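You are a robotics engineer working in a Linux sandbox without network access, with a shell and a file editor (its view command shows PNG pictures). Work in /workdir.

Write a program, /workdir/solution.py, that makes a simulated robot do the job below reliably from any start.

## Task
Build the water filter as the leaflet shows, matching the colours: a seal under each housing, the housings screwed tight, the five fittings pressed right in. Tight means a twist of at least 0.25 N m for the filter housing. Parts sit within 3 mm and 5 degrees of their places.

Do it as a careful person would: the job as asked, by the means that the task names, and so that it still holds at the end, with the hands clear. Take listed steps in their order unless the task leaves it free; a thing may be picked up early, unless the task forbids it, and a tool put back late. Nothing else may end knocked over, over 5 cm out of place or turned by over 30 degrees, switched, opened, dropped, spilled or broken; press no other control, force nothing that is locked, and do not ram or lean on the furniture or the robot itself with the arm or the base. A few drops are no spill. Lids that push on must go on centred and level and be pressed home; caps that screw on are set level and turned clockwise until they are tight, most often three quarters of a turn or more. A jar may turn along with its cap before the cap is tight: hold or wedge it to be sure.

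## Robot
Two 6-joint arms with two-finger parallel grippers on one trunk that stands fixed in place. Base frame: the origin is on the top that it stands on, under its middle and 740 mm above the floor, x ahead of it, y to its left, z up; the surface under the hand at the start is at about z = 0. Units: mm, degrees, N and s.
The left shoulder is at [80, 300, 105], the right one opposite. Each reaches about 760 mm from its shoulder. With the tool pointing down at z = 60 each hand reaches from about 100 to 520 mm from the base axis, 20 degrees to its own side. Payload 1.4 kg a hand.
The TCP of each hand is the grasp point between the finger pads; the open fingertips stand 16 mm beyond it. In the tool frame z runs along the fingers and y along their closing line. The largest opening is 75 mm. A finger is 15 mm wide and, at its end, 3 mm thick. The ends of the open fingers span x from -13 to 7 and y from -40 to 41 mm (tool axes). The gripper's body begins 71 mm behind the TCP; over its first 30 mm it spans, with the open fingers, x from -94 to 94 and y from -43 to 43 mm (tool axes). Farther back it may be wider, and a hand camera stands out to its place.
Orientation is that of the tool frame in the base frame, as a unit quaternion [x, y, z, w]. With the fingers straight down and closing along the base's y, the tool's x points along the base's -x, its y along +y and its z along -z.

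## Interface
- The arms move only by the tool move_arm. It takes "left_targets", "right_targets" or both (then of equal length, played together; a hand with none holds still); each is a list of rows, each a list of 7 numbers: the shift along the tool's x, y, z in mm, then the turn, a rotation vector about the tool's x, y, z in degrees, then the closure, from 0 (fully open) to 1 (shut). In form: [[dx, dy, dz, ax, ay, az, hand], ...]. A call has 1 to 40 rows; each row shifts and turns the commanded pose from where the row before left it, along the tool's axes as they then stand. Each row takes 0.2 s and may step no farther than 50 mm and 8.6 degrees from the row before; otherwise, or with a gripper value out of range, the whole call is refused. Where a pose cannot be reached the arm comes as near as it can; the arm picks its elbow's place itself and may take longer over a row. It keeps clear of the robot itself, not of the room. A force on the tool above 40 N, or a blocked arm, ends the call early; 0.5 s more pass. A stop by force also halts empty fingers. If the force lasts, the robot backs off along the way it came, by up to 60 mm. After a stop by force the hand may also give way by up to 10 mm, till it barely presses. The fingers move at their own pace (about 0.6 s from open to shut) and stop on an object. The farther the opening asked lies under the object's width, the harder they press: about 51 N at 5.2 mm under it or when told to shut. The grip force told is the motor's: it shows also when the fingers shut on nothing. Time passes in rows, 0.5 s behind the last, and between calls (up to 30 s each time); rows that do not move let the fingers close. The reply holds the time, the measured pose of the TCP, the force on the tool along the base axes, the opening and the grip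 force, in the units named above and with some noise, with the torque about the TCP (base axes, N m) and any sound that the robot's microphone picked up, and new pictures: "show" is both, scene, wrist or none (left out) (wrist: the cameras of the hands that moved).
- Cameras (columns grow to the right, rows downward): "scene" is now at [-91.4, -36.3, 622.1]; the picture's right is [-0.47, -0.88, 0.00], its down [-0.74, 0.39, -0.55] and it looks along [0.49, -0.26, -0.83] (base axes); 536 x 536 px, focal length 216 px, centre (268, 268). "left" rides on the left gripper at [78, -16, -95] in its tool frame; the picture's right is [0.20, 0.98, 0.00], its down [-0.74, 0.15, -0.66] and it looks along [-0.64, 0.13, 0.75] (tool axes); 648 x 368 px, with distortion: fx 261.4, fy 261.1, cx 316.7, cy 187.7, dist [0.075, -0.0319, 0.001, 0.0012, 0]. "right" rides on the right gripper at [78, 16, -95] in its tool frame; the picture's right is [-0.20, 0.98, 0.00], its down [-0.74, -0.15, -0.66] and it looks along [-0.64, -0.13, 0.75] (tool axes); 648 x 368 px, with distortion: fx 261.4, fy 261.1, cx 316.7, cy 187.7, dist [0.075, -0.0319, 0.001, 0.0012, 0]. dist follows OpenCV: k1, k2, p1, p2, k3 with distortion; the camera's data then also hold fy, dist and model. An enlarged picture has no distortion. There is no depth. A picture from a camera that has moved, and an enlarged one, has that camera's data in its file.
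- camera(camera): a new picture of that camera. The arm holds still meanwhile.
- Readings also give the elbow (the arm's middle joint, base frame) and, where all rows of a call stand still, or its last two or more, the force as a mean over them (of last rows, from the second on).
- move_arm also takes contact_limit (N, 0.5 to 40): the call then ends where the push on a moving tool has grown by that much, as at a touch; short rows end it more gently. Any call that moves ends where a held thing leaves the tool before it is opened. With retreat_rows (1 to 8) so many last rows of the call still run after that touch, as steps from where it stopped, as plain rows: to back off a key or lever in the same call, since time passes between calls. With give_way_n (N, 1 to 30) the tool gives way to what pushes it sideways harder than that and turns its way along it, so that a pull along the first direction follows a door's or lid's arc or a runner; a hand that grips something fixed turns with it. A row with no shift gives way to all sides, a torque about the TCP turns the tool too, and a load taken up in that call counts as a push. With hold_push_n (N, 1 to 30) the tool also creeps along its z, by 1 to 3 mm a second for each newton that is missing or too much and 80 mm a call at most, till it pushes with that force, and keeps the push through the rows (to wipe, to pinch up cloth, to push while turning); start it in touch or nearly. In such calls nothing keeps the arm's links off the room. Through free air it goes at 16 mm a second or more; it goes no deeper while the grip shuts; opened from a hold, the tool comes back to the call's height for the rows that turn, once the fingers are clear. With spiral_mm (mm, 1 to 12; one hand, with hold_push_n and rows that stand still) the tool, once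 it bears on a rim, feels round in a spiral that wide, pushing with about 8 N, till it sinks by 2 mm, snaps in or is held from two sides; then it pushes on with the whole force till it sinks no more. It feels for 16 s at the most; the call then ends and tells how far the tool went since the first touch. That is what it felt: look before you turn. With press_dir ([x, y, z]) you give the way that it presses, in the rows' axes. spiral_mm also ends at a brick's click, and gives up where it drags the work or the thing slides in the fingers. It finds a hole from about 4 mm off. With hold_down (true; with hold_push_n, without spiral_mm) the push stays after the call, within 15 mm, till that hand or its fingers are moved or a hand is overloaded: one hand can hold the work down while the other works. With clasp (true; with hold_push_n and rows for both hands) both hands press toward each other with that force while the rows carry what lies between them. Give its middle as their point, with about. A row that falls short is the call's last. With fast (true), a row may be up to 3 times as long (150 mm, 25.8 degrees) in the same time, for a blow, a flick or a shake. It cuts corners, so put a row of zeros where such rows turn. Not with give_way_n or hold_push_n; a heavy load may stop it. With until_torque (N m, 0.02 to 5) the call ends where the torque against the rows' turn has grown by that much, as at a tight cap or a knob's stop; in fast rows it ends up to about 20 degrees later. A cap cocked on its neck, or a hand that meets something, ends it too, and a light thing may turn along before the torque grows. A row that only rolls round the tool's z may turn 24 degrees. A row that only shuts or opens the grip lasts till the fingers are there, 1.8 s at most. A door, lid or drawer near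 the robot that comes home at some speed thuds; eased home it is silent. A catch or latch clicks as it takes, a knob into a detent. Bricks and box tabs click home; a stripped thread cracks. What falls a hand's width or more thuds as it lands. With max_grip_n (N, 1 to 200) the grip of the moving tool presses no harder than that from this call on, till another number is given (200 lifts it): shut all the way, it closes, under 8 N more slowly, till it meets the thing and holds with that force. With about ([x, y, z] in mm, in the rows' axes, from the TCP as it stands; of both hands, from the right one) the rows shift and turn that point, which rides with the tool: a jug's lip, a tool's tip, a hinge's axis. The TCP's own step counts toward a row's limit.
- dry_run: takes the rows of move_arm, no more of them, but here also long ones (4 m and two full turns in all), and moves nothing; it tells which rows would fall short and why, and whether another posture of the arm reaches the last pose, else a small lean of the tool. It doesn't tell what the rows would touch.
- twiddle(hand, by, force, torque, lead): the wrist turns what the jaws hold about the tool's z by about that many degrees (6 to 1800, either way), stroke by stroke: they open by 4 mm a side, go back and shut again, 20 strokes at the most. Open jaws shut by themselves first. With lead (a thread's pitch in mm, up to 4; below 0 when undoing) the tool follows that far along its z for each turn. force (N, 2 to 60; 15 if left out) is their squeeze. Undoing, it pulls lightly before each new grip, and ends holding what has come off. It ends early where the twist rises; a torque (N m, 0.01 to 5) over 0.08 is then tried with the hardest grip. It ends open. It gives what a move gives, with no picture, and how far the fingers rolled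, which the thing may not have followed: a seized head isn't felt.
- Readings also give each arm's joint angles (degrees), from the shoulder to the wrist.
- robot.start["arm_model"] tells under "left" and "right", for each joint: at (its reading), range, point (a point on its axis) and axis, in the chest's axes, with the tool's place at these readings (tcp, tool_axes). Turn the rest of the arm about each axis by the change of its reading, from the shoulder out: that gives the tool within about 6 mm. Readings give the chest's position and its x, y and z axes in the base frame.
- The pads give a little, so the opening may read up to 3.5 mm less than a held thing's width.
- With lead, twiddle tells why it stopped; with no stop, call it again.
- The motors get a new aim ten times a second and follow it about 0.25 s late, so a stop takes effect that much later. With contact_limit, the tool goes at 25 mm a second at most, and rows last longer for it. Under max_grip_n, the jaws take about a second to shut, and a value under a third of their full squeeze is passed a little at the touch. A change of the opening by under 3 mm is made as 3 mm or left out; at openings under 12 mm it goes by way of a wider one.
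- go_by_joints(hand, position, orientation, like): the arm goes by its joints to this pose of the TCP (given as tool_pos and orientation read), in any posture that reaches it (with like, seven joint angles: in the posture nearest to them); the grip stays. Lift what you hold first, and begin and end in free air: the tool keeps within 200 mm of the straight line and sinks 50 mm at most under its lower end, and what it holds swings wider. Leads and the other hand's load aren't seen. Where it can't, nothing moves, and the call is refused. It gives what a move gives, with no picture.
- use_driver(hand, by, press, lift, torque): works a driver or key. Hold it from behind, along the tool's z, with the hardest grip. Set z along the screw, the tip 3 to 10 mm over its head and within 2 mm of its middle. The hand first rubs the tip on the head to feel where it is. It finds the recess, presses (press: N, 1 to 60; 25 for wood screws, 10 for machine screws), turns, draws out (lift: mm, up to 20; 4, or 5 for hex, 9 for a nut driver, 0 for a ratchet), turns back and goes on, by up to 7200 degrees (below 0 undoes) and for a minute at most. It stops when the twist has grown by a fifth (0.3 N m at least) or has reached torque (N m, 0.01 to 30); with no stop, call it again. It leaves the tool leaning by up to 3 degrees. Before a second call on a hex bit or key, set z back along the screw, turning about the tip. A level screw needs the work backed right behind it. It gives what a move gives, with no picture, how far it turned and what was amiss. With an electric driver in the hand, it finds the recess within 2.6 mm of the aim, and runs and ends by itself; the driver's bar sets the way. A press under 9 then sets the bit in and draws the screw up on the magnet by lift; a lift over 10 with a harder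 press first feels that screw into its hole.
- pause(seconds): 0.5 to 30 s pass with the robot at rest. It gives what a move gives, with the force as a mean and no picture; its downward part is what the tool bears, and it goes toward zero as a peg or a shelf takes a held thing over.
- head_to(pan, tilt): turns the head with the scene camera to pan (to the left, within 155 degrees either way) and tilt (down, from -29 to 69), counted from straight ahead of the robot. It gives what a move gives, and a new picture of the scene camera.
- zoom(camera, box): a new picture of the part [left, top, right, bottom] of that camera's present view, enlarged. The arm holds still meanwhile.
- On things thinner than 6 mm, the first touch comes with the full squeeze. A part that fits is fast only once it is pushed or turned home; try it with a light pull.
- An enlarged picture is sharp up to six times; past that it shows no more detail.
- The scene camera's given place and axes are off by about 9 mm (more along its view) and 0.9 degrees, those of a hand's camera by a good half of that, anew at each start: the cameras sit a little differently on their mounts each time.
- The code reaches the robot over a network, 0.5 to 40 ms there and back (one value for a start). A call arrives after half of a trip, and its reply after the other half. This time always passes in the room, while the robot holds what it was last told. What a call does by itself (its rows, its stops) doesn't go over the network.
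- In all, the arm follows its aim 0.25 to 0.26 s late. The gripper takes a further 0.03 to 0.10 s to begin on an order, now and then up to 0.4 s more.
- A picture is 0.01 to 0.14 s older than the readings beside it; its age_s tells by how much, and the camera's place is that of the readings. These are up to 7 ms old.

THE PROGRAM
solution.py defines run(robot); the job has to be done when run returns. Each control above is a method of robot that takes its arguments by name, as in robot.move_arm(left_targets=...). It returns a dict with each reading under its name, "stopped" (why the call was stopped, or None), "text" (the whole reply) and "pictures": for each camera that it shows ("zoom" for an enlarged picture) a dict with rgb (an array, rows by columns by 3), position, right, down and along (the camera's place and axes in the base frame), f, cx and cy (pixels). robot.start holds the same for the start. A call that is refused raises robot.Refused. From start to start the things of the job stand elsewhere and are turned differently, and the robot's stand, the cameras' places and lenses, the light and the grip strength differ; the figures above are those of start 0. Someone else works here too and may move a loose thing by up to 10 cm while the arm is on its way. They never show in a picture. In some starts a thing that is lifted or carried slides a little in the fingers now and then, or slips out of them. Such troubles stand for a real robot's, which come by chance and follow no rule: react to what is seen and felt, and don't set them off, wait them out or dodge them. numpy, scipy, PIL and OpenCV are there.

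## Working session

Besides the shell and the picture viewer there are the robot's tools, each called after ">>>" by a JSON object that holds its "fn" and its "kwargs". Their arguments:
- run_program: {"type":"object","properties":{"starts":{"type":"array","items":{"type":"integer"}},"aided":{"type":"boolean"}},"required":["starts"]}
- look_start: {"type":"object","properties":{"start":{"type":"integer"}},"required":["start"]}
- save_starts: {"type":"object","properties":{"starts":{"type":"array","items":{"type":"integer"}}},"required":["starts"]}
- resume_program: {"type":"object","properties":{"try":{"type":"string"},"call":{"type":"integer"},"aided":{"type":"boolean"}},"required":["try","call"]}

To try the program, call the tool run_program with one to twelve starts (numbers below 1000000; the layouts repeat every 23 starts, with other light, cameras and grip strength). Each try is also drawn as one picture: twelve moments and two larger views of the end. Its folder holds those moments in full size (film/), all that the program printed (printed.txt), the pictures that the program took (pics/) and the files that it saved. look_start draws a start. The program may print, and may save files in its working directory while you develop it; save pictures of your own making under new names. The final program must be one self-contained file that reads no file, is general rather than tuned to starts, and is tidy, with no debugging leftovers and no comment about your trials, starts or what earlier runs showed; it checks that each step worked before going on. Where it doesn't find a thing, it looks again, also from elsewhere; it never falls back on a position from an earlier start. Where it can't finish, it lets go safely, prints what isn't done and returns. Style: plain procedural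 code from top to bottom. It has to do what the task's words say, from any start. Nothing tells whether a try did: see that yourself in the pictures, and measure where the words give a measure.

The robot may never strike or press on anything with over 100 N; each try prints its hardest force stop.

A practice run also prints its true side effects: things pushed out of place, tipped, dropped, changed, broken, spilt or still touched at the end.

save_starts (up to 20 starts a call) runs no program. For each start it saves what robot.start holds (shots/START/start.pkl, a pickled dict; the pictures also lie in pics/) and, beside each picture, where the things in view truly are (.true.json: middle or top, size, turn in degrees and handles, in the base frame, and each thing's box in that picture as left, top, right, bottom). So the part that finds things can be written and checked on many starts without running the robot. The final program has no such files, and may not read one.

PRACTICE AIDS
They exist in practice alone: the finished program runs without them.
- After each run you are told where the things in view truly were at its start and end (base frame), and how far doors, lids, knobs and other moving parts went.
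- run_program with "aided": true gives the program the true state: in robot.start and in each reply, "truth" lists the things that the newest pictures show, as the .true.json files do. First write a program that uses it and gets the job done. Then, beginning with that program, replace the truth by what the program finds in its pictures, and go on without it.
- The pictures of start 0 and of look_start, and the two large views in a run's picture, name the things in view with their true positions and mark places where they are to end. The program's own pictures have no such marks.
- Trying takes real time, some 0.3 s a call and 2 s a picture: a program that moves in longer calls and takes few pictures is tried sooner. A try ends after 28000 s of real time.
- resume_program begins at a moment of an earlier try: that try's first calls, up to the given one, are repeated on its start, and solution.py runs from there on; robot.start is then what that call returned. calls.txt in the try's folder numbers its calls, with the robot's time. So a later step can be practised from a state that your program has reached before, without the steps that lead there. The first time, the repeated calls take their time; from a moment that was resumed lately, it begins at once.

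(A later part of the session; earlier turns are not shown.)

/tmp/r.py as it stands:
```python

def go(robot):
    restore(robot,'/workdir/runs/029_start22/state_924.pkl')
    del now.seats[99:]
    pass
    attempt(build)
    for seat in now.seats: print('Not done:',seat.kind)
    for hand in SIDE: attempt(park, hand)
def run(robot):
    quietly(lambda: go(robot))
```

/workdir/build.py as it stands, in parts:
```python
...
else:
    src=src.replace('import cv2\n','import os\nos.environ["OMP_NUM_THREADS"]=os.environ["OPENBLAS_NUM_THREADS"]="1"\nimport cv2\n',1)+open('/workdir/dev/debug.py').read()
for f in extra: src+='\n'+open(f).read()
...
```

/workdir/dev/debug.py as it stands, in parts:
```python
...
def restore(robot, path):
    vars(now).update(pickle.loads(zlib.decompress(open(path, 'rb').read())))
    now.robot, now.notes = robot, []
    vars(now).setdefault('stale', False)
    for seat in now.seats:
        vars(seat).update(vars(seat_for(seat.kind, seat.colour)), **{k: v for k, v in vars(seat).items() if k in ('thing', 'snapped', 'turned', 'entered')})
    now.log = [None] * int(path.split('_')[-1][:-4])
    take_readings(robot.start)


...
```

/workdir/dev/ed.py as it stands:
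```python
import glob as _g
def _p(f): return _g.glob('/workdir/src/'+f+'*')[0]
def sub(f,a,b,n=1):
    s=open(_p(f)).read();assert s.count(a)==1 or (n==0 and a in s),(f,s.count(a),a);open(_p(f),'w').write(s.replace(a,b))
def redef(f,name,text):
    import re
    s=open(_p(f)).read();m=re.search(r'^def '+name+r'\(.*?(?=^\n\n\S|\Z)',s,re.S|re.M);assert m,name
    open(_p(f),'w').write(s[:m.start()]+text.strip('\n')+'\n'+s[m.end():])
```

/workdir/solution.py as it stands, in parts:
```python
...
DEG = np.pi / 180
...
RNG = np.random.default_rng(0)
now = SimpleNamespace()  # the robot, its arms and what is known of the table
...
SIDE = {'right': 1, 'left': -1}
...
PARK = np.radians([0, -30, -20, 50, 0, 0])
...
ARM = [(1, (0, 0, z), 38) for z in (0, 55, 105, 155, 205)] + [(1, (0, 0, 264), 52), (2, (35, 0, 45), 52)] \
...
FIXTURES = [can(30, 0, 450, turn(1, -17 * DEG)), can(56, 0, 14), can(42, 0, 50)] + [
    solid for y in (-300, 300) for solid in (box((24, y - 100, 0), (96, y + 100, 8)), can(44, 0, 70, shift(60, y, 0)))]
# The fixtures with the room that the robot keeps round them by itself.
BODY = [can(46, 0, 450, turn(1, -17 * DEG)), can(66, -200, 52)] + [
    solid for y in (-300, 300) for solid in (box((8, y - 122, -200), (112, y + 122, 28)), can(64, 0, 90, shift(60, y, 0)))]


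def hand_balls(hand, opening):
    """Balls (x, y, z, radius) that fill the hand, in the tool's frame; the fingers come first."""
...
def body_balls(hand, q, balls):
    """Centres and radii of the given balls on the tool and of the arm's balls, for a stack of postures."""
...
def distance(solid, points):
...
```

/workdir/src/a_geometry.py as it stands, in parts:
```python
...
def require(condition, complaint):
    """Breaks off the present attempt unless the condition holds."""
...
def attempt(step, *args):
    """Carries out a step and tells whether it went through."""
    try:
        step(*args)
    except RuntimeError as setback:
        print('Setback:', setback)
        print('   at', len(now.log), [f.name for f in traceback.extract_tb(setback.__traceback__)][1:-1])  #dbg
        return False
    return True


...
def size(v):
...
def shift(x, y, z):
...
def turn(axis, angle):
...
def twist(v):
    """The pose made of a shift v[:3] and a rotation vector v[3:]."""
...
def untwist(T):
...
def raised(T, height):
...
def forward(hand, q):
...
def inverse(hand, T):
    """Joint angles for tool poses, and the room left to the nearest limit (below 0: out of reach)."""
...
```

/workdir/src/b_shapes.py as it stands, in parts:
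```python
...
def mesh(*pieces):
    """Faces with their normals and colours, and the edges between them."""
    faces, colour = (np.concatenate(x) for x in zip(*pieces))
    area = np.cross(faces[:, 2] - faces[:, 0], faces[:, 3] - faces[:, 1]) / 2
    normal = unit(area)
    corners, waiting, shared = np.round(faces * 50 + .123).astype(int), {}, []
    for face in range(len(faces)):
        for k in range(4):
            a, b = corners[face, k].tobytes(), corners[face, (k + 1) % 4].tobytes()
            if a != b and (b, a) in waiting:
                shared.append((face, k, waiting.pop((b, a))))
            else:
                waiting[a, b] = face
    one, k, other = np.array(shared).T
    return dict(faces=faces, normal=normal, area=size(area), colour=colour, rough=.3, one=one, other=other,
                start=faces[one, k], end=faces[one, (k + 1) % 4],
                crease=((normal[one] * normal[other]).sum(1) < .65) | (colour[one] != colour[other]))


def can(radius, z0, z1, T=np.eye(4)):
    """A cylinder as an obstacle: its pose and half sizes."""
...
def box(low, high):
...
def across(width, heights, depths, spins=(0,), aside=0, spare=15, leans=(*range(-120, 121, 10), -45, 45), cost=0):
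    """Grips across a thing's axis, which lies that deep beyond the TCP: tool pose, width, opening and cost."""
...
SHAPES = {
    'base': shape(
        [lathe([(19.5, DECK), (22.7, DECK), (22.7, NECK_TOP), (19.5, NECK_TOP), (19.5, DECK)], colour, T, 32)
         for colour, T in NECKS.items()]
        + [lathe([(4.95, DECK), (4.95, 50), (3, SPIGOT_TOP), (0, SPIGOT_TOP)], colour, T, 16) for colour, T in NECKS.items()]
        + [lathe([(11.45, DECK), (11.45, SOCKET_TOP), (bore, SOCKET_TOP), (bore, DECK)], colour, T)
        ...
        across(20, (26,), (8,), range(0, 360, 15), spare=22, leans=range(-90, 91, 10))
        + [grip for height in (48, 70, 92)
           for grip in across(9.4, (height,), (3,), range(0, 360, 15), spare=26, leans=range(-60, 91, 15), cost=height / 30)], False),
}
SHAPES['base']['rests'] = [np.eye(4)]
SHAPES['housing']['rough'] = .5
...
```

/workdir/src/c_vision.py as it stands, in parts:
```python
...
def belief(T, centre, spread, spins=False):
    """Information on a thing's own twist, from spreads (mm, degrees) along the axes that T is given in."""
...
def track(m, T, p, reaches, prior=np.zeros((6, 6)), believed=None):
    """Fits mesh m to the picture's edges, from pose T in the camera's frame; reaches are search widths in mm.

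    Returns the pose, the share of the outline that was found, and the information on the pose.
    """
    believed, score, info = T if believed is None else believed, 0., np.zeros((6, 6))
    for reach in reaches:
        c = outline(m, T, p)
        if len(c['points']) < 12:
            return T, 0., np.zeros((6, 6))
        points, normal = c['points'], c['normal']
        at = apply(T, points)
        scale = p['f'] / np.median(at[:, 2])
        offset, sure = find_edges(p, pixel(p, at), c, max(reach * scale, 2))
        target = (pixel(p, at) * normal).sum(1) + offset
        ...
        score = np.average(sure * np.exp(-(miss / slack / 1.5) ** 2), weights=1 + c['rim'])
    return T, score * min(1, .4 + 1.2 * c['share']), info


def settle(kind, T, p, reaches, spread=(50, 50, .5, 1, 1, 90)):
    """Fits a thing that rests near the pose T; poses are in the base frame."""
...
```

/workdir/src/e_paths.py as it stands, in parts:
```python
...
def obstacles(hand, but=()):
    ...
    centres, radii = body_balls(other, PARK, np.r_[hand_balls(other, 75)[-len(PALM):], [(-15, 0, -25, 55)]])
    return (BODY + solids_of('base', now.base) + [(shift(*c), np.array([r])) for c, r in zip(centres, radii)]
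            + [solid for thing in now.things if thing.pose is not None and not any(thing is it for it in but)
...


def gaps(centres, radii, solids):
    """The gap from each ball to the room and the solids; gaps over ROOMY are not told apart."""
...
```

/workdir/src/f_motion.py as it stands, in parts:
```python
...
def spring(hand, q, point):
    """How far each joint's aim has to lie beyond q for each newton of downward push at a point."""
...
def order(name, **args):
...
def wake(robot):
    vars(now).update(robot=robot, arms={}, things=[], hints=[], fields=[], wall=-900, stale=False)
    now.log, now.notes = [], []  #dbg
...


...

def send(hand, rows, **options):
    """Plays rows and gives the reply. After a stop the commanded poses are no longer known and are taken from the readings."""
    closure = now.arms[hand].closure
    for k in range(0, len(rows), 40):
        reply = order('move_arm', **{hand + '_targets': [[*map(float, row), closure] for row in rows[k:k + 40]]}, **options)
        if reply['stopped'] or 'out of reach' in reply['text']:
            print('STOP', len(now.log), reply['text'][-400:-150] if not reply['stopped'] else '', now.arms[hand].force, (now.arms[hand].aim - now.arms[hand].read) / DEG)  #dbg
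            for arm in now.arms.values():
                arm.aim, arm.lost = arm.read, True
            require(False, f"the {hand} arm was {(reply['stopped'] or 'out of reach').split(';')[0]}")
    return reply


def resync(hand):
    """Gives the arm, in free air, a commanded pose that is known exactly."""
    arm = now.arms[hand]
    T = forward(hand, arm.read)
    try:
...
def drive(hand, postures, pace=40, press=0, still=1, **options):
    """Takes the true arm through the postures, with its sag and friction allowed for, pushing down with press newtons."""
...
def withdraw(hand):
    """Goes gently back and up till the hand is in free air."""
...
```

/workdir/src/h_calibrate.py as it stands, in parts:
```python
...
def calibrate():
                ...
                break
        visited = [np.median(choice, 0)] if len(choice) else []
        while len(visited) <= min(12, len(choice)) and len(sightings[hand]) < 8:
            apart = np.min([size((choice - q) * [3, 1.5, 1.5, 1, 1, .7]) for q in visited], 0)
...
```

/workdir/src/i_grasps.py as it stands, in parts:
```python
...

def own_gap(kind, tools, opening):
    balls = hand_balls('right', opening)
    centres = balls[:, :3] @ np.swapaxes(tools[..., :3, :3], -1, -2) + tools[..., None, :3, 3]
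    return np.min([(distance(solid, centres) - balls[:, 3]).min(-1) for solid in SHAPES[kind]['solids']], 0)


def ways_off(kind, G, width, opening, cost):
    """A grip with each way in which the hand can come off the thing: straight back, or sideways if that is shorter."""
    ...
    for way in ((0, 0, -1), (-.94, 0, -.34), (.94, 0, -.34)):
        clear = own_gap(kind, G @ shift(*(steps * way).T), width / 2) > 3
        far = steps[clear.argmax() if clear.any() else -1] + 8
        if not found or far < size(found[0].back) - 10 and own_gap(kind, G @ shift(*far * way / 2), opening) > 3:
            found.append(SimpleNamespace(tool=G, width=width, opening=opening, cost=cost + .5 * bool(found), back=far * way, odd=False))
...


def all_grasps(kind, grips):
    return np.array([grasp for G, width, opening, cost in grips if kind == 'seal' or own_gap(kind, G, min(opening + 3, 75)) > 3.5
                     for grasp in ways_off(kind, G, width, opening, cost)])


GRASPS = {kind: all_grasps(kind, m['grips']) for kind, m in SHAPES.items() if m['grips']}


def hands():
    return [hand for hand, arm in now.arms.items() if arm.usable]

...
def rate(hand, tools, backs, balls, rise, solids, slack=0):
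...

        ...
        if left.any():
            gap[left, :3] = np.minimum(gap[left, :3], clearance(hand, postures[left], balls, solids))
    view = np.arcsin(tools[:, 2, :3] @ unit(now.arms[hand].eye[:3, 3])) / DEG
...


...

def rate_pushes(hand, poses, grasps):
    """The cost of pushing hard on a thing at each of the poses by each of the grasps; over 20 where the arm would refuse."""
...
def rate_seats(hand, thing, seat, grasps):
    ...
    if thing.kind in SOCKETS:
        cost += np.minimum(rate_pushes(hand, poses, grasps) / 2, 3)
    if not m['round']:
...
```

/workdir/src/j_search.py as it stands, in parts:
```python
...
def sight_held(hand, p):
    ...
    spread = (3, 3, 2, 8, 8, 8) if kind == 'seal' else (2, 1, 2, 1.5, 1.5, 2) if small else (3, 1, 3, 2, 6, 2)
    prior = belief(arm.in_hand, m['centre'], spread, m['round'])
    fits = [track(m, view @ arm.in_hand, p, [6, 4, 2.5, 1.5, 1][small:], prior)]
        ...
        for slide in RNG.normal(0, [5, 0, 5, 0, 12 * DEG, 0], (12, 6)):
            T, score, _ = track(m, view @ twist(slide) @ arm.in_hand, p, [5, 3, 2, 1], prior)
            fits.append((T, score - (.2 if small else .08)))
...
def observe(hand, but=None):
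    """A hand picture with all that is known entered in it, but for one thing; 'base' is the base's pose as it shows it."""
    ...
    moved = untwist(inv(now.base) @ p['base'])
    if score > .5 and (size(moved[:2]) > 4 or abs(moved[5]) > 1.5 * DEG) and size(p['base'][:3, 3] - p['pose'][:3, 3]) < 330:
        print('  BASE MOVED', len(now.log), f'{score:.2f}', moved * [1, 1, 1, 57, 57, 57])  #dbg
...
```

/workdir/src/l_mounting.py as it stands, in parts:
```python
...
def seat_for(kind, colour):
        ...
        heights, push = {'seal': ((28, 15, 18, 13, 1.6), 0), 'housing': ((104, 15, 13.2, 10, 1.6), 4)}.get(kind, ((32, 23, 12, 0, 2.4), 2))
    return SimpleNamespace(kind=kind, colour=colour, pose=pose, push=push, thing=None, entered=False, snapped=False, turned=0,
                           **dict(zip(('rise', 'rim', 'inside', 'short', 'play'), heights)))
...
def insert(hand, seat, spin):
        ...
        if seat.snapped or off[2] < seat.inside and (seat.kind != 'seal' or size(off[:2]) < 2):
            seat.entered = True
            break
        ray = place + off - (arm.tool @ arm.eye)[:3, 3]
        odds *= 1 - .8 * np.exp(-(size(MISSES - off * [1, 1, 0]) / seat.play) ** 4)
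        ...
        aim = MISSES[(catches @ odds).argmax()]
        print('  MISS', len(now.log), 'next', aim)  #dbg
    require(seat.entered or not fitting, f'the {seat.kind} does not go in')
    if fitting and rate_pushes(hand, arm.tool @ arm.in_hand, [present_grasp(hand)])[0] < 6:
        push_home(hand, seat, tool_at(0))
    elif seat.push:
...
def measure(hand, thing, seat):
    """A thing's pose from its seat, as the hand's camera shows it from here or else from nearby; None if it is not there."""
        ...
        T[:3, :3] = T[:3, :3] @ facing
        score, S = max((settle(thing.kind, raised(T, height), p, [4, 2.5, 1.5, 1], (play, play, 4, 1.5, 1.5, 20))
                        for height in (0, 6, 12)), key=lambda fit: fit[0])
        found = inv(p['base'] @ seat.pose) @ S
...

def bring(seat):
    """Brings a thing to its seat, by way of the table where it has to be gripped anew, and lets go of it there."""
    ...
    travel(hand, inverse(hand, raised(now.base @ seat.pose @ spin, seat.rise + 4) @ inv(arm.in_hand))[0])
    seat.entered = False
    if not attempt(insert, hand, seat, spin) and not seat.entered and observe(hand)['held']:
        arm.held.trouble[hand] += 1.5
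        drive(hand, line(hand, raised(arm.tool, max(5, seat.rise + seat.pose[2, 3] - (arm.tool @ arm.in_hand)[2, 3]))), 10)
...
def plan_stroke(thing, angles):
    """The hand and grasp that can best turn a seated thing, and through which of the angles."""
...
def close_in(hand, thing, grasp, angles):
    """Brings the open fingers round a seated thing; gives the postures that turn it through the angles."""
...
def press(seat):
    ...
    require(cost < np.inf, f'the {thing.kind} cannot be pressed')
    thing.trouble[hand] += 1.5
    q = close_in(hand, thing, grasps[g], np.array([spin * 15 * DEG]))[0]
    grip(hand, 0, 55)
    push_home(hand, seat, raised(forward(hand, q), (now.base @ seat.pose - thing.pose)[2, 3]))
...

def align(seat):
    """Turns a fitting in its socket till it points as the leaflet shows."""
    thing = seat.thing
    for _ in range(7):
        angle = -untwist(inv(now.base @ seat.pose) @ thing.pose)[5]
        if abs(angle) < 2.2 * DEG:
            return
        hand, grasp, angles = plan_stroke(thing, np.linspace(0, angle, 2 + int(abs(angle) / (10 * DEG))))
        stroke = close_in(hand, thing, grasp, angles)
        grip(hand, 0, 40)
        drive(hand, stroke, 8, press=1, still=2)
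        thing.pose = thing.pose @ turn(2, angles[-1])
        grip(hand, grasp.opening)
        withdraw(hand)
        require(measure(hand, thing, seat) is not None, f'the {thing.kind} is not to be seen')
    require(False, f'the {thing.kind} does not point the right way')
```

```bash
cd /workdir; cp -r src /tmp/src_old6; cat > /tmp/e.py <<'E'
exec(open('/workdir/dev/ed.py').read())
sub('d','''# The fixtures with the room that the robot keeps round them by itself.
BODY = [can(46, 0, 450, turn(1, -17 * DEG)), can(66, -200, 52)] + [
    solid for y in (-300, 300) for solid in (box((8, y - 122, -200), (112, y + 122, 28)), can(64, 0, 90, shift(60, y, 0)))]
''','''# The hand and the fixtures as the robot reckons them when it keeps them apart by itself: balls, and rods with their radii.
GUARD = np.array([(x, side * y, z, r) for side in (1, -1) for x, y, z, r in (
    (-4, 40, 10, 13), (-2, 46, -41, 19), (-78, 49, -62, 23), (-72, 10, -87, 31), (-6, 56, -66, 15))]
    + [(-44, 0, -110, 35), (-42, 0, -172, 35), (85, 19, -110, 20)])
RODS = [(can(0, 0, 450, turn(1, -17 * DEG)), 42), (can(0, 0, 0), 65)] + [
    rod for y in (-300, 300) for rod in ((box((60, y - 73, 26), (60, y + 73, 26)), 41), (can(0, 0, 113, shift(60, y, 0)), 48))]
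''')
sub('d','''ARM = [(1, (0, 0, z), 38) for z in (0, 55, 105, 155, 205)] + [(1, (0, 0, 264), 52), (2, (35, 0, 45), 52)] \\
    + [(2, (x, 0, 60), 35) for x in (95, 145, 195)] + [(2, (245, 0, 60), 44), (3, (35, 0, 45), 36), (3, (74, 0, 60), 42)]
''','''ARM = ([(1, (0, 0, 0), 45)] + [(1, (0, 0, z), 39) for z in (55, 105, 155, 205)] + [(1, (0, 0, 264), 52), (2, (35, 0, 45), 52)]
       + [(2, (x, 0, 60), 35) for x in (95, 145, 195)] + [(2, (245, 0, 60), 44), (3, (35, 0, 45), 36), (3, (74, 0, 60), 42)])
''')
sub('e','return (BODY + solids_of','return (FIXTURES + solids_of')
redef('e','clearance','''
def leeway(hand, q):
    """How far postures are from those that the robot refuses because it would meet itself."""
    centres, radii = body_balls(hand, q - now.arms[hand].model[:6], GUARD * [1, SIDE[hand], 1, 1])
    own, upper = slice(len(GUARD)), slice(len(GUARD), len(GUARD) + 5)
    apart = size(centres[..., own, None, :] - centres[..., None, upper, :]) - radii[own, None] - radii[upper]
    gap = np.min([distance(rod, centres) - radius for rod, radius in RODS], 0) - radii
    return np.minimum(apart.min((-1, -2)), np.delete(gap, upper, -1).min(-1))


def clearance(hand, q, balls, solids):
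    """Three columns, for each posture: the gap at the fingertips, the gap elsewhere and the height above the table."""
    centres, radii = body_balls(hand, q, balls)
    keep = np.r_[:len(balls), len(balls) + 2:len(radii)]
    gap, tips = gaps(centres[:, keep], radii[keep], solids), np.r_[balls[:, 2] > -25, np.zeros(len(ARM) - 2, bool)]
    return np.c_[gap[:, tips].min(1), np.minimum(gap[:, ~tips].min(1), 1.5 * leeway(hand, q) - 6), (centres[..., 2] - radii)[:, keep].min(1)]
''')
redef('i','rate_pushes','''
def rate_pushes(hand, poses, grasps, force=36):
    """The cost of pushing on a thing at each of the poses by each of the grasps; over 20 where the arm would refuse."""
    q = inverse(hand, poses[..., None, :, :] @ np.array([grasp.tool for grasp in grasps]))[0]
    beyond = force * spring(hand, q, poses[..., None, :3, 3])
    refused = (leeway(hand, q + beyond) < 8) | (inverse(hand, forward(hand, q + beyond))[1] < 0)
    return (size(beyond[..., 3:]) / (14 * DEG)) ** 2 + 20 * refused
''')
sub('i','cost += np.minimum(rate_pushes(hand, poses, grasps) / 2, 3)','cost += np.minimum(rate_pushes(hand, poses, grasps) / 2, 3) + rate_pushes(hand, poses, grasps, seat.push)')
redef('f','send','''
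def send(hand, rows, **options):
    """Plays rows and gives the reply. After a stop the commanded poses are no longer known and are taken from the readings."""
    closure = now.arms[hand].closure
    for k in range(0, len(rows), 40):
        reply = order('move_arm', **{hand + '_targets': [[*map(float, row), closure] for row in rows[k:k + 40]]}, **options)
        print('STOP', len(now.log), reply['text'][-400:-150] if not reply['stopped'] else '', now.arms[hand].force, now.arms[hand].aim / DEG, (now.arms[hand].aim - now.arms[hand].read) / DEG) if reply['stopped'] or 'out of reach' in reply['text'] else 0  #dbg
        if reply['stopped']:
            for arm in now.arms.values():
                arm.aim, arm.lost = arm.read, True
            require(False, f"the {hand} arm was {reply['stopped'].split(';')[0]}")
        if 'out of reach' in reply['text']:
            now.arms[hand].aim, now.arms[hand].lost = now.arms[hand].read, True
            resync(hand)
            require(False, f'the {hand} arm could not reach a place')
    return reply
''')
sub('a','except RuntimeError as setback','except (RuntimeError, now.robot.Refused) as setback')
sub('c',"return T, score * min(1, .4 + 1.2 * c['share']), info","return T, score * min(1, .4 + .6 * c['share'] / m['enough']), info")
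sub('b',"colour=colour, rough=.3,","colour=colour, rough=.3, enough=.5,")
sub('b',"SHAPES['base']['rests'] = [np.eye(4)]","SHAPES['base'].update(rests=[np.eye(4)], enough=.18)")
sub('j',"if score > .5 and (size(moved[:2]) > 4 or abs(moved[5]) > 1.5 * DEG) and size(p['base'][:3, 3] - p['pose'][:3, 3]) < 330:",
"""trusty = score > .5 and size(arm.force) < 7 and size(p['base'][:3, 3] - p['pose'][:3, 3]) < 330
    if trusty and (size(moved[:2]) > 4 or abs(moved[5]) > 1.5 * DEG):""")
sub('h','''        visited = [np.median(choice, 0)] if len(choice) else []
        while len(visited) <= min(12, len(choice)) and''','''        visited = [np.median(choice, 0) if len(choice) else PARK]
        while len(visited) <= min(12, len(choice)) and''')
sub('b','''        + [grip for height in (48, 70, 92)
           for grip in across(9.4, (height,), (3,), range(0, 360, 15), spare=26, leans=range(-60, 91, 15), cost=height / 30)], False),''',
'''        + [grip for height in (48, 70) for grip in across(9.4, (height,), (3,), range(0, 360, 15), 0, 26, range(-90, 91, 15), height / 30)]
        + across(9.4, (85, 100), (3,), (90, 270), 0, 26, range(-90, 91, 10), 3), False),''')
redef('i','all_grasps','''
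def all_grasps(kind, grips):
    """The grips in which the open hand is clear of the thing and only the fingertips touch it when they close."""
    def fits(G, width, opening):
        backs = hand_balls('right', width)
        return own_gap(kind, G, hand_balls('right', min(opening + 3, 75))) > 3.5 and own_gap(kind, G, backs[backs[:, 2] < -15]) > -1

    return np.array([grasp for G, width, opening, cost in grips if kind == 'seal' or fits(G, width, opening)
                     for grasp in ways_off(kind, G, width, opening, cost)])
''')
sub('i','''def own_gap(kind, tools, opening):
    balls = hand_balls('right', opening)
''','''def own_gap(kind, tools, balls):
''')
sub('i',"own_gap(kind, G @ shift(*(steps * way).T), width / 2)","own_gap(kind, G @ shift(*(steps * way).T), hand_balls('right', width / 2))")
sub('i',"own_gap(kind, G @ shift(*far * way / 2), opening)","own_gap(kind, G @ shift(*far * way / 2), hand_balls('right', opening))")
E
python /tmp/e.py; cat > /tmp/t.py <<'E'
exec(open('/workdir/dev/M.py').read())
print({k:(len(v),len(SHAPES[k]['grips'])) for k,v in GRASPS.items()})
import collections
print(sorted(collections.Counter((round(float((g.tool@(0,0,8 if g.width>15 else 3,1))[2])),round(float(np.degrees(np.arccos(-g.tool[2,2]))))) for g in GRASPS['spout']).items()))
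E
python /tmp/t.py; cat dev/t12.py
```

```text
{'seal': (14, 14), 'yellow': (101, 81), 'black': (101, 81), 'orange': (101, 81), 'housing': (110, 108), 'elbow': (270, 270), 'gauge': (162, 162), 'bung': (162, 162), 'knob': (81, 81), 'spout': (604, 1156)}
[((26, 20), 7), ((26, 30), 17), ((26, 40), 20), ((26, 50), 21), ((26, 60), 32), ((26, 70), 34), ((26, 80), 41), ((26, 90), 41), ((48, 15), 26), ((48, 30), 15), ((48, 45), 18), ((48, 60), 31), ((48, 75), 37), ((48, 90), 41), ((70, 15), 22), ((70, 30), 16), ((70, 45), 18), ((70, 60), 26), ((70, 75), 36), ((70, 90), 39), ((85, 0), 4), ((85, 10), 6), ((85, 20), 6), ((85, 30), 4), ((85, 40), 2), ((85, 50), 2), ((85, 60), 2), ((85, 70), 2), ((85, 80), 2), ((85, 90), 3), ((100, 0), 4), ((100, 10), 6), ((100, 20), 5), ((100, 30), 4), ((100, 40), 4), ((100, 50), 2), ((100, 60), 2), ((100, 70), 2), ((100, 80), 2), ((100, 90), 2)]
exec(open('/workdir/dev/W.py').read())
def lean(g): return '%d/w%d/o%d'%(np.degrees(np.arctan2(g.tool[2,0],-g.tool[2,2])),g.width,g.opening)
for s in sorted(WORLDS)[int(sys.argv[1])::2]:
    world(s);out=f'{s}: ';t0=time.time()
    for kind in ('bung','gauge','elbow','spout','knob'):
        t=things_of(kind)[0];seat=seat_for(kind,None);pl=plan_fetch([t],seat)
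        if pl is None: out+=f'{kind[:3]}:NONE '
        else: out+=f'{kind[:3]}:{pl.cost:.0f}{pl.hand[0]}{"*" if pl.place is not None else ""}{"o"*pl.grasp.odd}'+(f'({lean(pl.grasp)} p{rate_picks(pl.hand,t,t.pose,[pl.grasp]).min():.0f} s{min(rate_seats(h,t,seat,GRASPS[kind]).min() for h in SIDE):.0f}) ' if pl.cost>14 else ' ')
        t.pose,t.seat=now.base@seat.pose,seat
    print(out,'%.0fs'%(time.time()-t0),flush=True)
```

```bash
cd /workdir; cat dev/fake.py; (python dev/t12.py 0 > /tmp/o0 2>&1 &  python dev/t12.py 1 > /tmp/o1 2>&1; wait); cat /tmp/o0 /tmp/o1
```

```text
# kinematic stand-in for the robot, to try planning code offline
class Fake:
    def __init__(s):
        s.C={h:forward(h,np.radians([0,25,-15,80,0,0])) for h in SIDE};s.o={h:75. for h in SIDE};s.rows=0
        eye=lambda h:twist([78,16*SIDE[h],-95,0,0,0])@twist([0,0,0,-.51,-.63,1.69] if h=='right' else [0,0,0,-.63,-.42,1.32])
        s.start=s.reply();s.start['pictures']={}
        for h in SIDE:
            R=np.array([[-.2*SIDE[h],.98,0],[-.74,-.15*SIDE[h],-.66],[-.64,-.13*SIDE[h],.75]]).T;T=s.C[h]@shift(78,16*SIDE[h],-95);R=T[:3,:3]@R
            s.start['pictures'][h]=dict(position=T[:3,3],right=R[:,0],down=R[:,1],along=R[:,2])
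    def reply(s):
        r=dict(stopped=None,text='',pictures={})
        for h,T in s.C.items(): r.update({h+'_tool_pos':T[:3,3],h+'_orientation':Rotation.from_matrix(T[:3,:3]).as_quat(),h+'_opening':s.o[h],h+'_ft_force':[0,0,0],h+'_wrist_torque':[0,0,0]})
        return r
    def move_arm(s,**k):
        for h in SIDE:
            for r in k.get(h+'_targets',[]):
                assert size(np.array(r[:3]))<=50 and size(np.array(r[3:6]))<=8.6
                s.C[h]=s.C[h]@twist(np.r_[r[:3],np.radians(r[3:6])]);s.o[h]=75*(1-r[6]);s.rows+=1
        return s.reply()
def fake_world(w):
    wake(Fake());arms=now.arms;vars(now).update({k:v for k,v in pickle.loads(pickle.dumps(w)).items() if k!='arms'});now.arms=arms
    for h in SIDE: now.arms[h].usable=True;drive(h,[PARK])
0: bun:15r*(-110/w20/o35 p1 s1) gau:10r elb:18r*o(-109/w45/o66 p4 s1) spo:9r kno:20r*o(-96/w28/o45 p8 s6)  28s
2: bun:15r*(110/w20/o35 p1 s1) gau:13r*o elb:21r*o(-15/w11/o24 p6 s1) spo:8r kno:22r*o(-101/w29/o45 p9 s6)  37s
4: bun:13r* gau:1r elb:19r*(-110/w33/o48 p1 s1) spo:8r kno:36r*o(-132/w26/o42 p12 s0)  19s
10: bun:9r gau:20r*o(-28/w35/o48 p11 s1) elb:32r*o(51/w31/o48 p17 s1) spo:8r kno:14r*  42s
13: bun:17r*(89/w20/o35 p6 s1) gau:3r elb:30r*o(-138/w9/o27 p14 s1) spo:7r kno:13r*o  21s
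Traceback (most recent call last):
  File "/workdir/dev/t12.py", line 6, in <module>
    t=things_of(kind)[0];seat=seat_for(kind,None);pl=plan_fetch([t],seat)
      ~~~~~~~~~~~~~~~^^^
IndexError: list index out of range
1: bun:8r gau:62l*o(32/w25/o39 p55 s0) elb:14r* spo:4r kno:8r  36s
3: bun:19r*o(11/w16/o27 p8 s1) gau:11r elb:44r*o(-76/w24/o33 p31 s1) spo:4r kno:11r*  23s
8: bun:11r* gau:16r*o(25/w33/o51 p8 s0) elb:24r*o(99/w16/o30 p5 s1) spo:7r kno:15r*o(89/w16/o30 p7 s0)  37s
12: bun:12l* gau:1r elb:21r*o(-102/w28/o42 p8 s1) spo:7r kno:13r*  20s
14: bun:14l*o gau:0l elb:18r*o(33/w28/o42 p6 s1) spo:4r kno:11r*  28s
19: bun:11r* gau:18r*o(-55/w32/o45 p9 s0) elb:20r*o(94/w27/o48 p6 s1) spo:7r kno:10r*  38s
22: bun:7l gau:9r elb:17r*o(-46/w40/o54 p4 s1) spo:4r kno:16r*o(-29/w29/o42 p9 s0)  18s
```

```bash
cd /workdir; cat > /tmp/e.py <<'E'
exec(open('/workdir/dev/ed.py').read())
sub('j',"prior = belief(arm.in_hand, m['centre'], spread, m['round'])","prior = belief(arm.in_hand, m['centre'], spread, m['round'] or kind == 'spout')")
sub('j','''            T, score, _ = track(m, view @ twist(slide) @ arm.in_hand, p, [5, 3, 2, 1], prior)''',
'''            swing = turn(2, RNG.normal(0, 20 * DEG) * (kind == 'spout'))
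            T, score, _ = track(m, view @ twist(slide / (1 + (kind == 'spout'))) @ arm.in_hand @ swing, p, [5, 3, 2, 1], prior, view @ arm.in_hand)''')
sub('l','''        score, S = max((settle(thing.kind, raised(T, height), p, [4, 2.5, 1.5, 1], (play, play, 4, 1.5, 1.5, 20))
                        for height in (0, 6, 12)), key=lambda fit: fit[0])''',
'''        guesses = [raised(T, height) @ turn(2, yaw * DEG) for height in (0, 6, 12)
                   for yaw in ([0] if SHAPES[thing.kind]['round'] else range(-30, 31, 10))]
        score, S = max((settle(thing.kind, S, p, [4, 2.5, 1.5, 1], (play, play, 4, 1.5, 1.5, 20)) for S in guesses), key=lambda fit: fit[0])''')
sub('l','''    seat.entered = False
    if not attempt(insert, hand, seat, spin) and not seat.entered and observe(hand)['held']:
''','''    if not attempt(insert, hand, seat, spin) and still_outside(hand, seat):
''')
sub('l','''def bring(seat):''','''def still_outside(hand, seat):
    """Whether the hand still holds the thing and has not got it into its seat."""
    arm, p = now.arms[hand], observe(hand)
    off = (arm.tool @ arm.in_hand - p['base'] @ seat.pose)[:3, 3]
    return p['held'] and not seat.snapped and (off[2] > seat.inside or size(off[:2]) > 8)


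def bring(seat):''')
sub('l','''            seat.entered = True
            break
''','''            break
''')
sub('l','''        print('  MISS', len(now.log), 'next', aim)  #dbg
    require(seat.entered or not fitting, f'the {seat.kind} does not go in')
''','''        print('  MISS', len(now.log), 'next', aim)  #dbg
    else:
        require(not fitting, f'the {seat.kind} does not go in')
''')
sub('l',"thing=None, entered=False, snapped=False","thing=None, hand=None, snapped=False")
redef('l','align','''
def align(seat):
    """Turns a fitting in its socket till it points as the leaflet shows."""
    thing = seat.thing
    for _ in range(7):
        found = measure(seat.hand, thing, seat)
        require(found is not None, f'the {thing.kind} is not to be seen')
        angle = -untwist(found)[5]
        if abs(angle) < 2.2 * DEG:
            return
        seat.hand, grasp, angles = plan_stroke(thing, np.linspace(0, angle, 2 + int(abs(angle) / (10 * DEG))))
        stroke = close_in(seat.hand, thing, grasp, angles)
        grip(seat.hand, 0, 40)
        drive(seat.hand, stroke, 8, press=1, still=2)
        thing.pose = thing.pose @ turn(2, angles[-1])
        grip(seat.hand, grasp.opening)
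        withdraw(seat.hand)
    require(False, f'the {thing.kind} does not point the right way')
''')
sub('l','''    thing.trouble[hand] += 1.5
    q = close_in''','''    thing.trouble[hand] += 1.5
    seat.hand = hand
    q = close_in''')
sub('f',"hints=[], fields=[],","hints=[], fields=[], seats=[],")
s=open('/workdir/dev/debug.py').read().replace("'turned', 'entered')","'turned', 'hand')");open('/workdir/dev/debug.py','w').write(s)
E
python /tmp/e.py; python dev/resume.py 034_start22 1044
```

```text
2089 lines
034_start22 1044
```

>>> {"fn": "resume_program", "kwargs": {"try": "034_start22", "call": 1044}}

```text
start 22: the program ran to its end; ended at 3266 s after 342 calls; force stops 2, the hardest at 43 N; side effects: none; picture: runs/038_start22/film.png
truly, at the start (base frame, mm): filter base middle [293.0, -115.0, 27.0], turned -90.0 degrees; seal ring middle [426.0, -28.0, 19.0], turned 90.0 degrees; sediment cartridge middle [138.0, -73.0, 48.0], turned 131.0 degrees; seal ring middle [426.0, -115.0, 19.0], turned 90.0 degrees; carbon cartridge middle [512.0, 23.0, 48.0], turned 30.0 degrees; seal ring middle [426.0, -202.0, 19.0], turned 90.0 degrees; resin cartridge middle [273.0, 86.0, 48.0], turned -132.0 degrees; filter housing middle [144.0, 61.0, 28.0], turned -22.0 degrees; filter housing middle [362.0, 106.0, 28.0], turned 146.0 degrees; filter housing middle [475.0, 154.0, 28.0], turned 40.0 degrees; inlet elbow middle [499.0, -261.0, 8.0], turned -90.0 degrees; pressure gauge middle [609.0, -357.0, 19.0], turned -109.0 degrees; drain bung middle [494.0, -111.0, 11.0], turned -88.0 degrees; tap knob middle [413.0, -408.0, 15.0], turned -66.0 degrees; swan spout middle [258.0, -360.0, 75.0], turned -90.0 degrees; pilot nozzle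 middle [398.0, 300.0, 38.0], turned 90.0 degrees
truly, at the end (base frame, mm): filter base middle [293.0, -114.0, 27.0], turned -90.0 degrees; seal ring middle [323.0, -114.0, 32.0], turned -106.0 degrees; sediment cartridge middle [322.0, -27.0, 78.0], turned 91.0 degrees; carbon cartridge middle [322.0, -114.0, 78.0], turned 24.0 degrees; resin cartridge middle [323.0, -201.0, 78.0], turned -48.0 degrees; filter housing middle [323.0, -114.0, 88.0], turned 176.0 degrees; filter housing middle [322.0, -27.0, 88.0], turned 54.0 degrees; filter housing middle [323.0, -201.0, 88.0], turned -79.0 degrees; inlet elbow middle [239.0, -6.0, 54.0], turned -90.0 degrees; pressure gauge middle [247.0, -60.0, 52.0], turned -126.0 degrees; drain bung middle [247.0, -114.0, 49.0], turned -156.0 degrees; tap knob middle [413.0, -408.0, 15.0], turned -66.0 degrees; swan spout middle [167.0, -46.0, 26.0], turned -51.0 degrees
the right arm was stopped in row 2 (right hand): the force on the tool passed its limit at 43 N (the readings are from after the stop)
the spout has to be brought in anew
the right arm was stopped in row 4 (right hand): the force on the tool passed its limit at 41 N (the readings are from after the stop)
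the spout has to be brought in anew
no spout is to be found
no spout is to be found
Not done: spout
 calls 1386 cpu 142
```

```bash
cd /workdir; grep -v "search" runs/038_start22/trace.txt | cut -c1-190 | head -120
```

```text
PLAN 1045 elbow 16.7 right [ 489.7 -258.3    8.9] relay odd [ 0.1  1.  -0. ] [ -5.  -20.6  10.4] [  0   0 -40]
  seen 1049 elbow 0.83 0.91 [ 489.2 -262.6    8. ] [-0.5 -4.4 -0.9] [-1.  0. -0.]
PLAN 1050 elbow 16.7 right [ 489.2 -262.6    8. ] relay odd [-0.   1.  -0.1] [  2.9 -20.4  14.2] [  0   0 -40]
  seen 1053 elbow 0.89 0.97 [ 489.4 -261.6    7.3] [ 0.3  1.  -0.7] [-1.  0.  0.]
  at 1055 [-1.   0.5 -1.4] [-0.2 -0.4  0.8]
  grip 1056 40.3 40.722200784508914 [-0.9  0.7  0.2] [-1.8 -1.3  1.4]
  held 1058 0.64 [ 0.8  0.2 -0.2] 0.5 40.3
  LAY 1058 12.7 [235.7 105.3   8.9] [-1.  -0.1  0. ]
  held 1060 0.81 [ 0.4  0.2 -0.6] 0.2 40.3
  seen 1064 elbow 0.91 1.00 [214.8 105.6  10.4] [-0.5  2.1  1.5] [-1.  -0.1  0. ]
PLAN 1065 elbow 8.6 left [214.8 105.6  10.4]   [ 0.9  0.  -0.5] [-26.8   7.6  28. ] [  0   0 -28]
  seen 1070 elbow 0.73 0.93 [211.5 103.9  10.3] [-3.4 -1.7 -0.2] [-1.  -0.1  0. ]
  at 1072 [0.6 0.6 0.5] [-2.8  2.3  2.8]
  grip 1073 32.6 33 [ 0.2 -0.7  0.7] [-1.3  1.3  2.6]
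  held 1075 0.65 [-0.1 -0.   0.3] 0.9 32.6
SEAT 1075 elbow 7.5 285
== 1075 held elbow cpu 31 t 2359
  held 1077 0.66 [-0.2  0.1  0.2] 0.7 32.6
  off 1077 base 0.78 [-0.6  1.6 -0.2] [ 0.5 -1.8 28. ] [-0.4  0.4] [-0.4 -0.9  1. ]
  held 1079 0.67 [-0.2 -0.   0.2] 0.5 32.6
  off 1079 base 0.74 [-0.4  1.5 -0.4] [ 0.3  0.1 22.1] [-0.3  0.1] [-0.6 -0.5  2.6]
  held 1085 0.70 [ 0.1 -0.1 -0.1] 0.5 32.4
  off 1085 base 0.64 [-1.6  1.2 -2.7] [-0.1  0.8  6.4] [ 0.  -0.4] [-3.1  2.5 10.6]
  measured 1089 0.86 base 0.66 [  0.1  -0.1   5.8   0.   -0.3 -75.5]
== 1089 mounted elbow cpu 32 t 2388
PRESS 1089 0.7 left [-0.2  0.  -1. ] [ 5.4  7.6 36.5]
  push 1097 16 False [-3.  -1.6 -0.6] [-2.   0.3 18.9]
  push 1098 21 True [-2.5 -2.3  4.6] [-0.6 -0.7 22.2]
  measured 1102 0.82 base 0.55 [ -0.    0.1  -0.1  -0.1   0.3 -76. ]
  measured 1103 0.84 base 0.57 [ -0.1   0.1  -0.1   0.    0.3 -75.7]
STROKE 1103 4.5 right [-0.  0. -1.] [ 0.  0. 36.] [ 0.  66.6]
  measured 1114 0.79 base 0.47 [ -0.1  -0.    1.3  -0.4   0.5 -11.3]
STROKE 1114 3.1 right [ 0.3  0.  -0.9] [-9.6  0.  34.3] [ 0.  11.3]
  measured 1123 0.88 base 0.70 [ 0.  -0.   1.8 -0.5  0.4 -0.3]
== 1123 done elbow cpu 37 t 2462
PLAN 1124 spout 3.9 right [ 277.  -363.1   34.8]   [-0.2  0.  -1. ] [ 17.4   0.  101.5] [-26.3   0.   -9.5]
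  seen 1128 spout 0.60 1.00 [ 276.7 -371.6   33.9] [-0.3 -8.5 -1. ] [-0.1  0.1  1. ]
  at 1131 [0.6 0.4 0.6] [ 2.1 -1.   1.2]
  grip 1132 8.3 9.4 [0.2 1.8 1. ] [2.2 0.1 0.2]
  held 1134 0.75 [-4.6 -0.2  4.7] 4.3 8.3
SEAT 1134 spout 0.1 0
== 1134 held spout cpu 40 t 2487
  held 1136 0.69 [-0.  -0.4  0.7] 0.3 8.3
  off 1136 base 0.68 [-1.6 -0.1  0.1] [ 0.8  0.4 25. ] [ 0.2 -0.4] [-0.6  1.5  0.1]
  held 1138 0.68 [0.1 0.3 0.7] 0.3 8.3
  off 1138 base 0.68 [-1.9 -0.1  0.4] [-0.4 -1.  21.6] [0.2 0.3] [ 1.7 -0.7  1.8]
  held 1141 0.70 [-0.2 -0.5 -0. ] 0.5 8.3
  off 1141 base 0.63 [-2.5 -0.7 -1.3] [-0.2  0.3 11.1] [-1.  -0.8] [-1.2 -0.5 17.5]
  push 1142 16 False [ 1.4 -1.  -8.4] [-2.2 -1.5 24.2]
  push 1143 21 False [ 1.1 -0.6 -7.7] [-2.  -1.2 29.1]
  push 1144 25 False [ 0.7 -0.6 -7.1] [-2.8 -1.2 32.5]
  push 1145 29 False [-0.7 -0.5 -6. ] [-1.3 -0.6 31.1]
  push 1146 32 False [-0.8 -0.4 -5.5] [-2.5 -1.8 35.8]
STOP 1147  [-0.6  0.4  5.1] [ 24.2 -17.7  35.7  72.3  -4.7  27.2] [0.3 6.  9.  4.1 0.7 0.9]
Setback: the right arm was stopped in row 2 (right hand): the force on the tool passed its limit at 43 N (the readings are from after the stop)
   at 1147 ['insert', 'push_home', 'drive', 'send']
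  held 1148 0.63 [-1.6 -0.5 -0.8] 1.2 8.6
Setback: the spout has to be brought in anew
   at 1149 ['mount', 'bring']
  held 1150 0.59 [-0.6 -1.6  0.2] 1.5 8.6
SEAT 1152 spout 0.1 0
== 1152 held spout cpu 41 t 2512
  held 1154 0.55 [-0.7 -0.6  1.1] 0.4 8.6
  off 1154 base 0.76 [-2.  -0.3  0.6] [ 0.9 -0.6 23.7] [0.9 0. ] [-0.6  0.8  0.8]
  held 1156 0.57 [ 0.5 -0.3 -0.7] 0.9 8.6
  off 1156 base 0.74 [-1.8 -0.4  0.4] [-0.4  0.8 23.6] [-0.5 -0.6] [1.1 0.  0.7]
  held 1161 0.57 [ 0.   1.3 -0.4] 1.4 8.6
  off 1161 base 0.54 [-2.1 -0.7 -2.4] [-1.4 -1.  12.9] [-0.9  0.9] [-1.6 -0.6 19.2]
  MISS 1161 next [0.5 0.  0. ]
  held 1163 0.61 [ 0.3 -0.2 -0.3] 0.1 8.6
  off 1163 base 0.65 [-1.5  0.3  0.6] [-0.4 -2.3 18.7] [0.2 0.4] [-1.1  1.2 -2.2]
  held 1167 0.54 [-0.7 -1.1  0.9] 1.1 8.6
  off 1167 base 0.54 [-3.1  0.1 -1.4] [ 1.9  1.5 11.5] [-0.9 -1.9] [-1.9  0.8 18.6]
  push 1168 16 False [ 0.4  0.6 -8.4] [-2.5 -2.2 24.5]
  push 1169 21 False [ 0.5  0.1 -8. ] [-2.9 -0.7 31.2]
  push 1170 25 False [ 0.5 -0.4 -7.7] [-2.3 -0.1 34.7]
STOP 1171  [ 0.1 -0.1  4.8] [ 27.7 -19.3  35.8  70.9  -5.8  26.6] [-0.3  5.6  8.3  2.5  2.1  0.8]
Setback: the right arm was stopped in row 4 (right hand): the force on the tool passed its limit at 41 N (the readings are from after the stop)
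   at 1171 ['insert', 'push_home', 'drive', 'send']
  held 1172 0.58 [ 0.5  1.5 -0.9] 1.5 8.6
Setback: the spout has to be brought in anew
   at 1173 ['mount', 'bring']
  held 1174 0.59 [ 0.6 -0.  -1.2] 0.4 8.6
  LAY 1176 11.1 [110.5 -56.3   6.6] [0.3 0.1 1. ]
  held 1178 0.60 [-0.3  0.4  2.1] 0.7 8.6
  seen 1182 spout 0.20 1.00 [123.2 -53.9  29.8] [ 5.5  1.1 -0.7] [0.2 0.1 1. ]
Setback: no spout is to be found
   at 1231 ['mount', 'bring', 'fetch']
  travel 1245 8.4 [-0.2 -1.1  1.2]
  travel 1246 7.4 [-3.6  1.  -1.5]
Setback: no spout is to be found
   at 1261 ['mount', 'bring', 'fetch']
  travel 1286 7.2 [-0.4  0.9  0.5]
Setback: no spout is to be found
   at 1295 ['mount', 'bring', 'fetch']
  travel 1302 7.5 [-0.1 -2.6  1.4]
  travel 1314 7.1 [ 0.7 -1.2  1.3]
Setback: no spout is to be found
   at 1324 ['mount', 'bring', 'fetch']
Setback: no spout is to be found
   at 1357 ['mount', 'bring', 'fetch']
Setback: no spout is to be found
   at 1385 ['mount', 'bring', 'fetch']
Setback: giving up on the spout
   at 1385 ['build', 'persist']
Not done: spout
Not done: knob
```

```bash
cd /workdir; cat dev/fits.py; python dev/fits.py 038 1138 1141 1148 1167
```

```text
# usage: fits.py RUN [from to] : the hand pictures with the fitted outlines
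exec(open('/workdir/dev/M.py').read())
d=glob.glob(f'/workdir/runs/{sys.argv[1]}*')[0];log,notes=pickle.load(open(d+'/log.pkl','rb'))
sel=[int(a) for a in sys.argv[2:]];ims=[]
def rawpic(d,h,i):
    j=json.load(open(f'{d}/pics/{i:03d}_{h}.json'));return j
looks=[n for n in notes if n[0]=='look'];files=sorted(glob.glob(d+'/pics/*_right.png')+glob.glob(d+'/pics/*_left.png'),key=lambda f:int(f.split('/')[-1].split('_')[0]))[-len(looks):]
for n,fn in zip(looks,files):
    if (len(sel)==2 and not sel[0]<=n[2]<=sel[1]) or (len(sel) not in (0,2) and n[2] not in sel): continue
    h,i=n[1:3];p=picture(dict(n[8],rgb=cv2.imread(fn)[...,::-1].copy()))
    p['screens'].append(screen(p,apply(inv(n[4]),hand_faces(n[5]))))
    im=show(p,1.25);txt=str(i)
    for f in notes:
        if f[0]=='fit' and f[1]==i: paint(im,p,SHAPES[f[2]],f[3],(0,255,0) if f[2]=='base' else (0,255,255));txt+=f' {f[2]} {f[4]:.2f}'
    cv2.putText(im,txt,(5,20),0,.6,(0,0,255),2);ims.append(im)
ims=ims[:12];k=2 if len(ims)<5 else 3;ims+=[ims[0]*0]*(-len(ims)%k)
im=np.vstack([np.hstack(ims[i:i+k]) for i in range(0,len(ims),k)])
cv2.imwrite('/tmp/a.png',cv2.resize(im,None,fx=1.4,fy=1.4) if k==2 else im)
```

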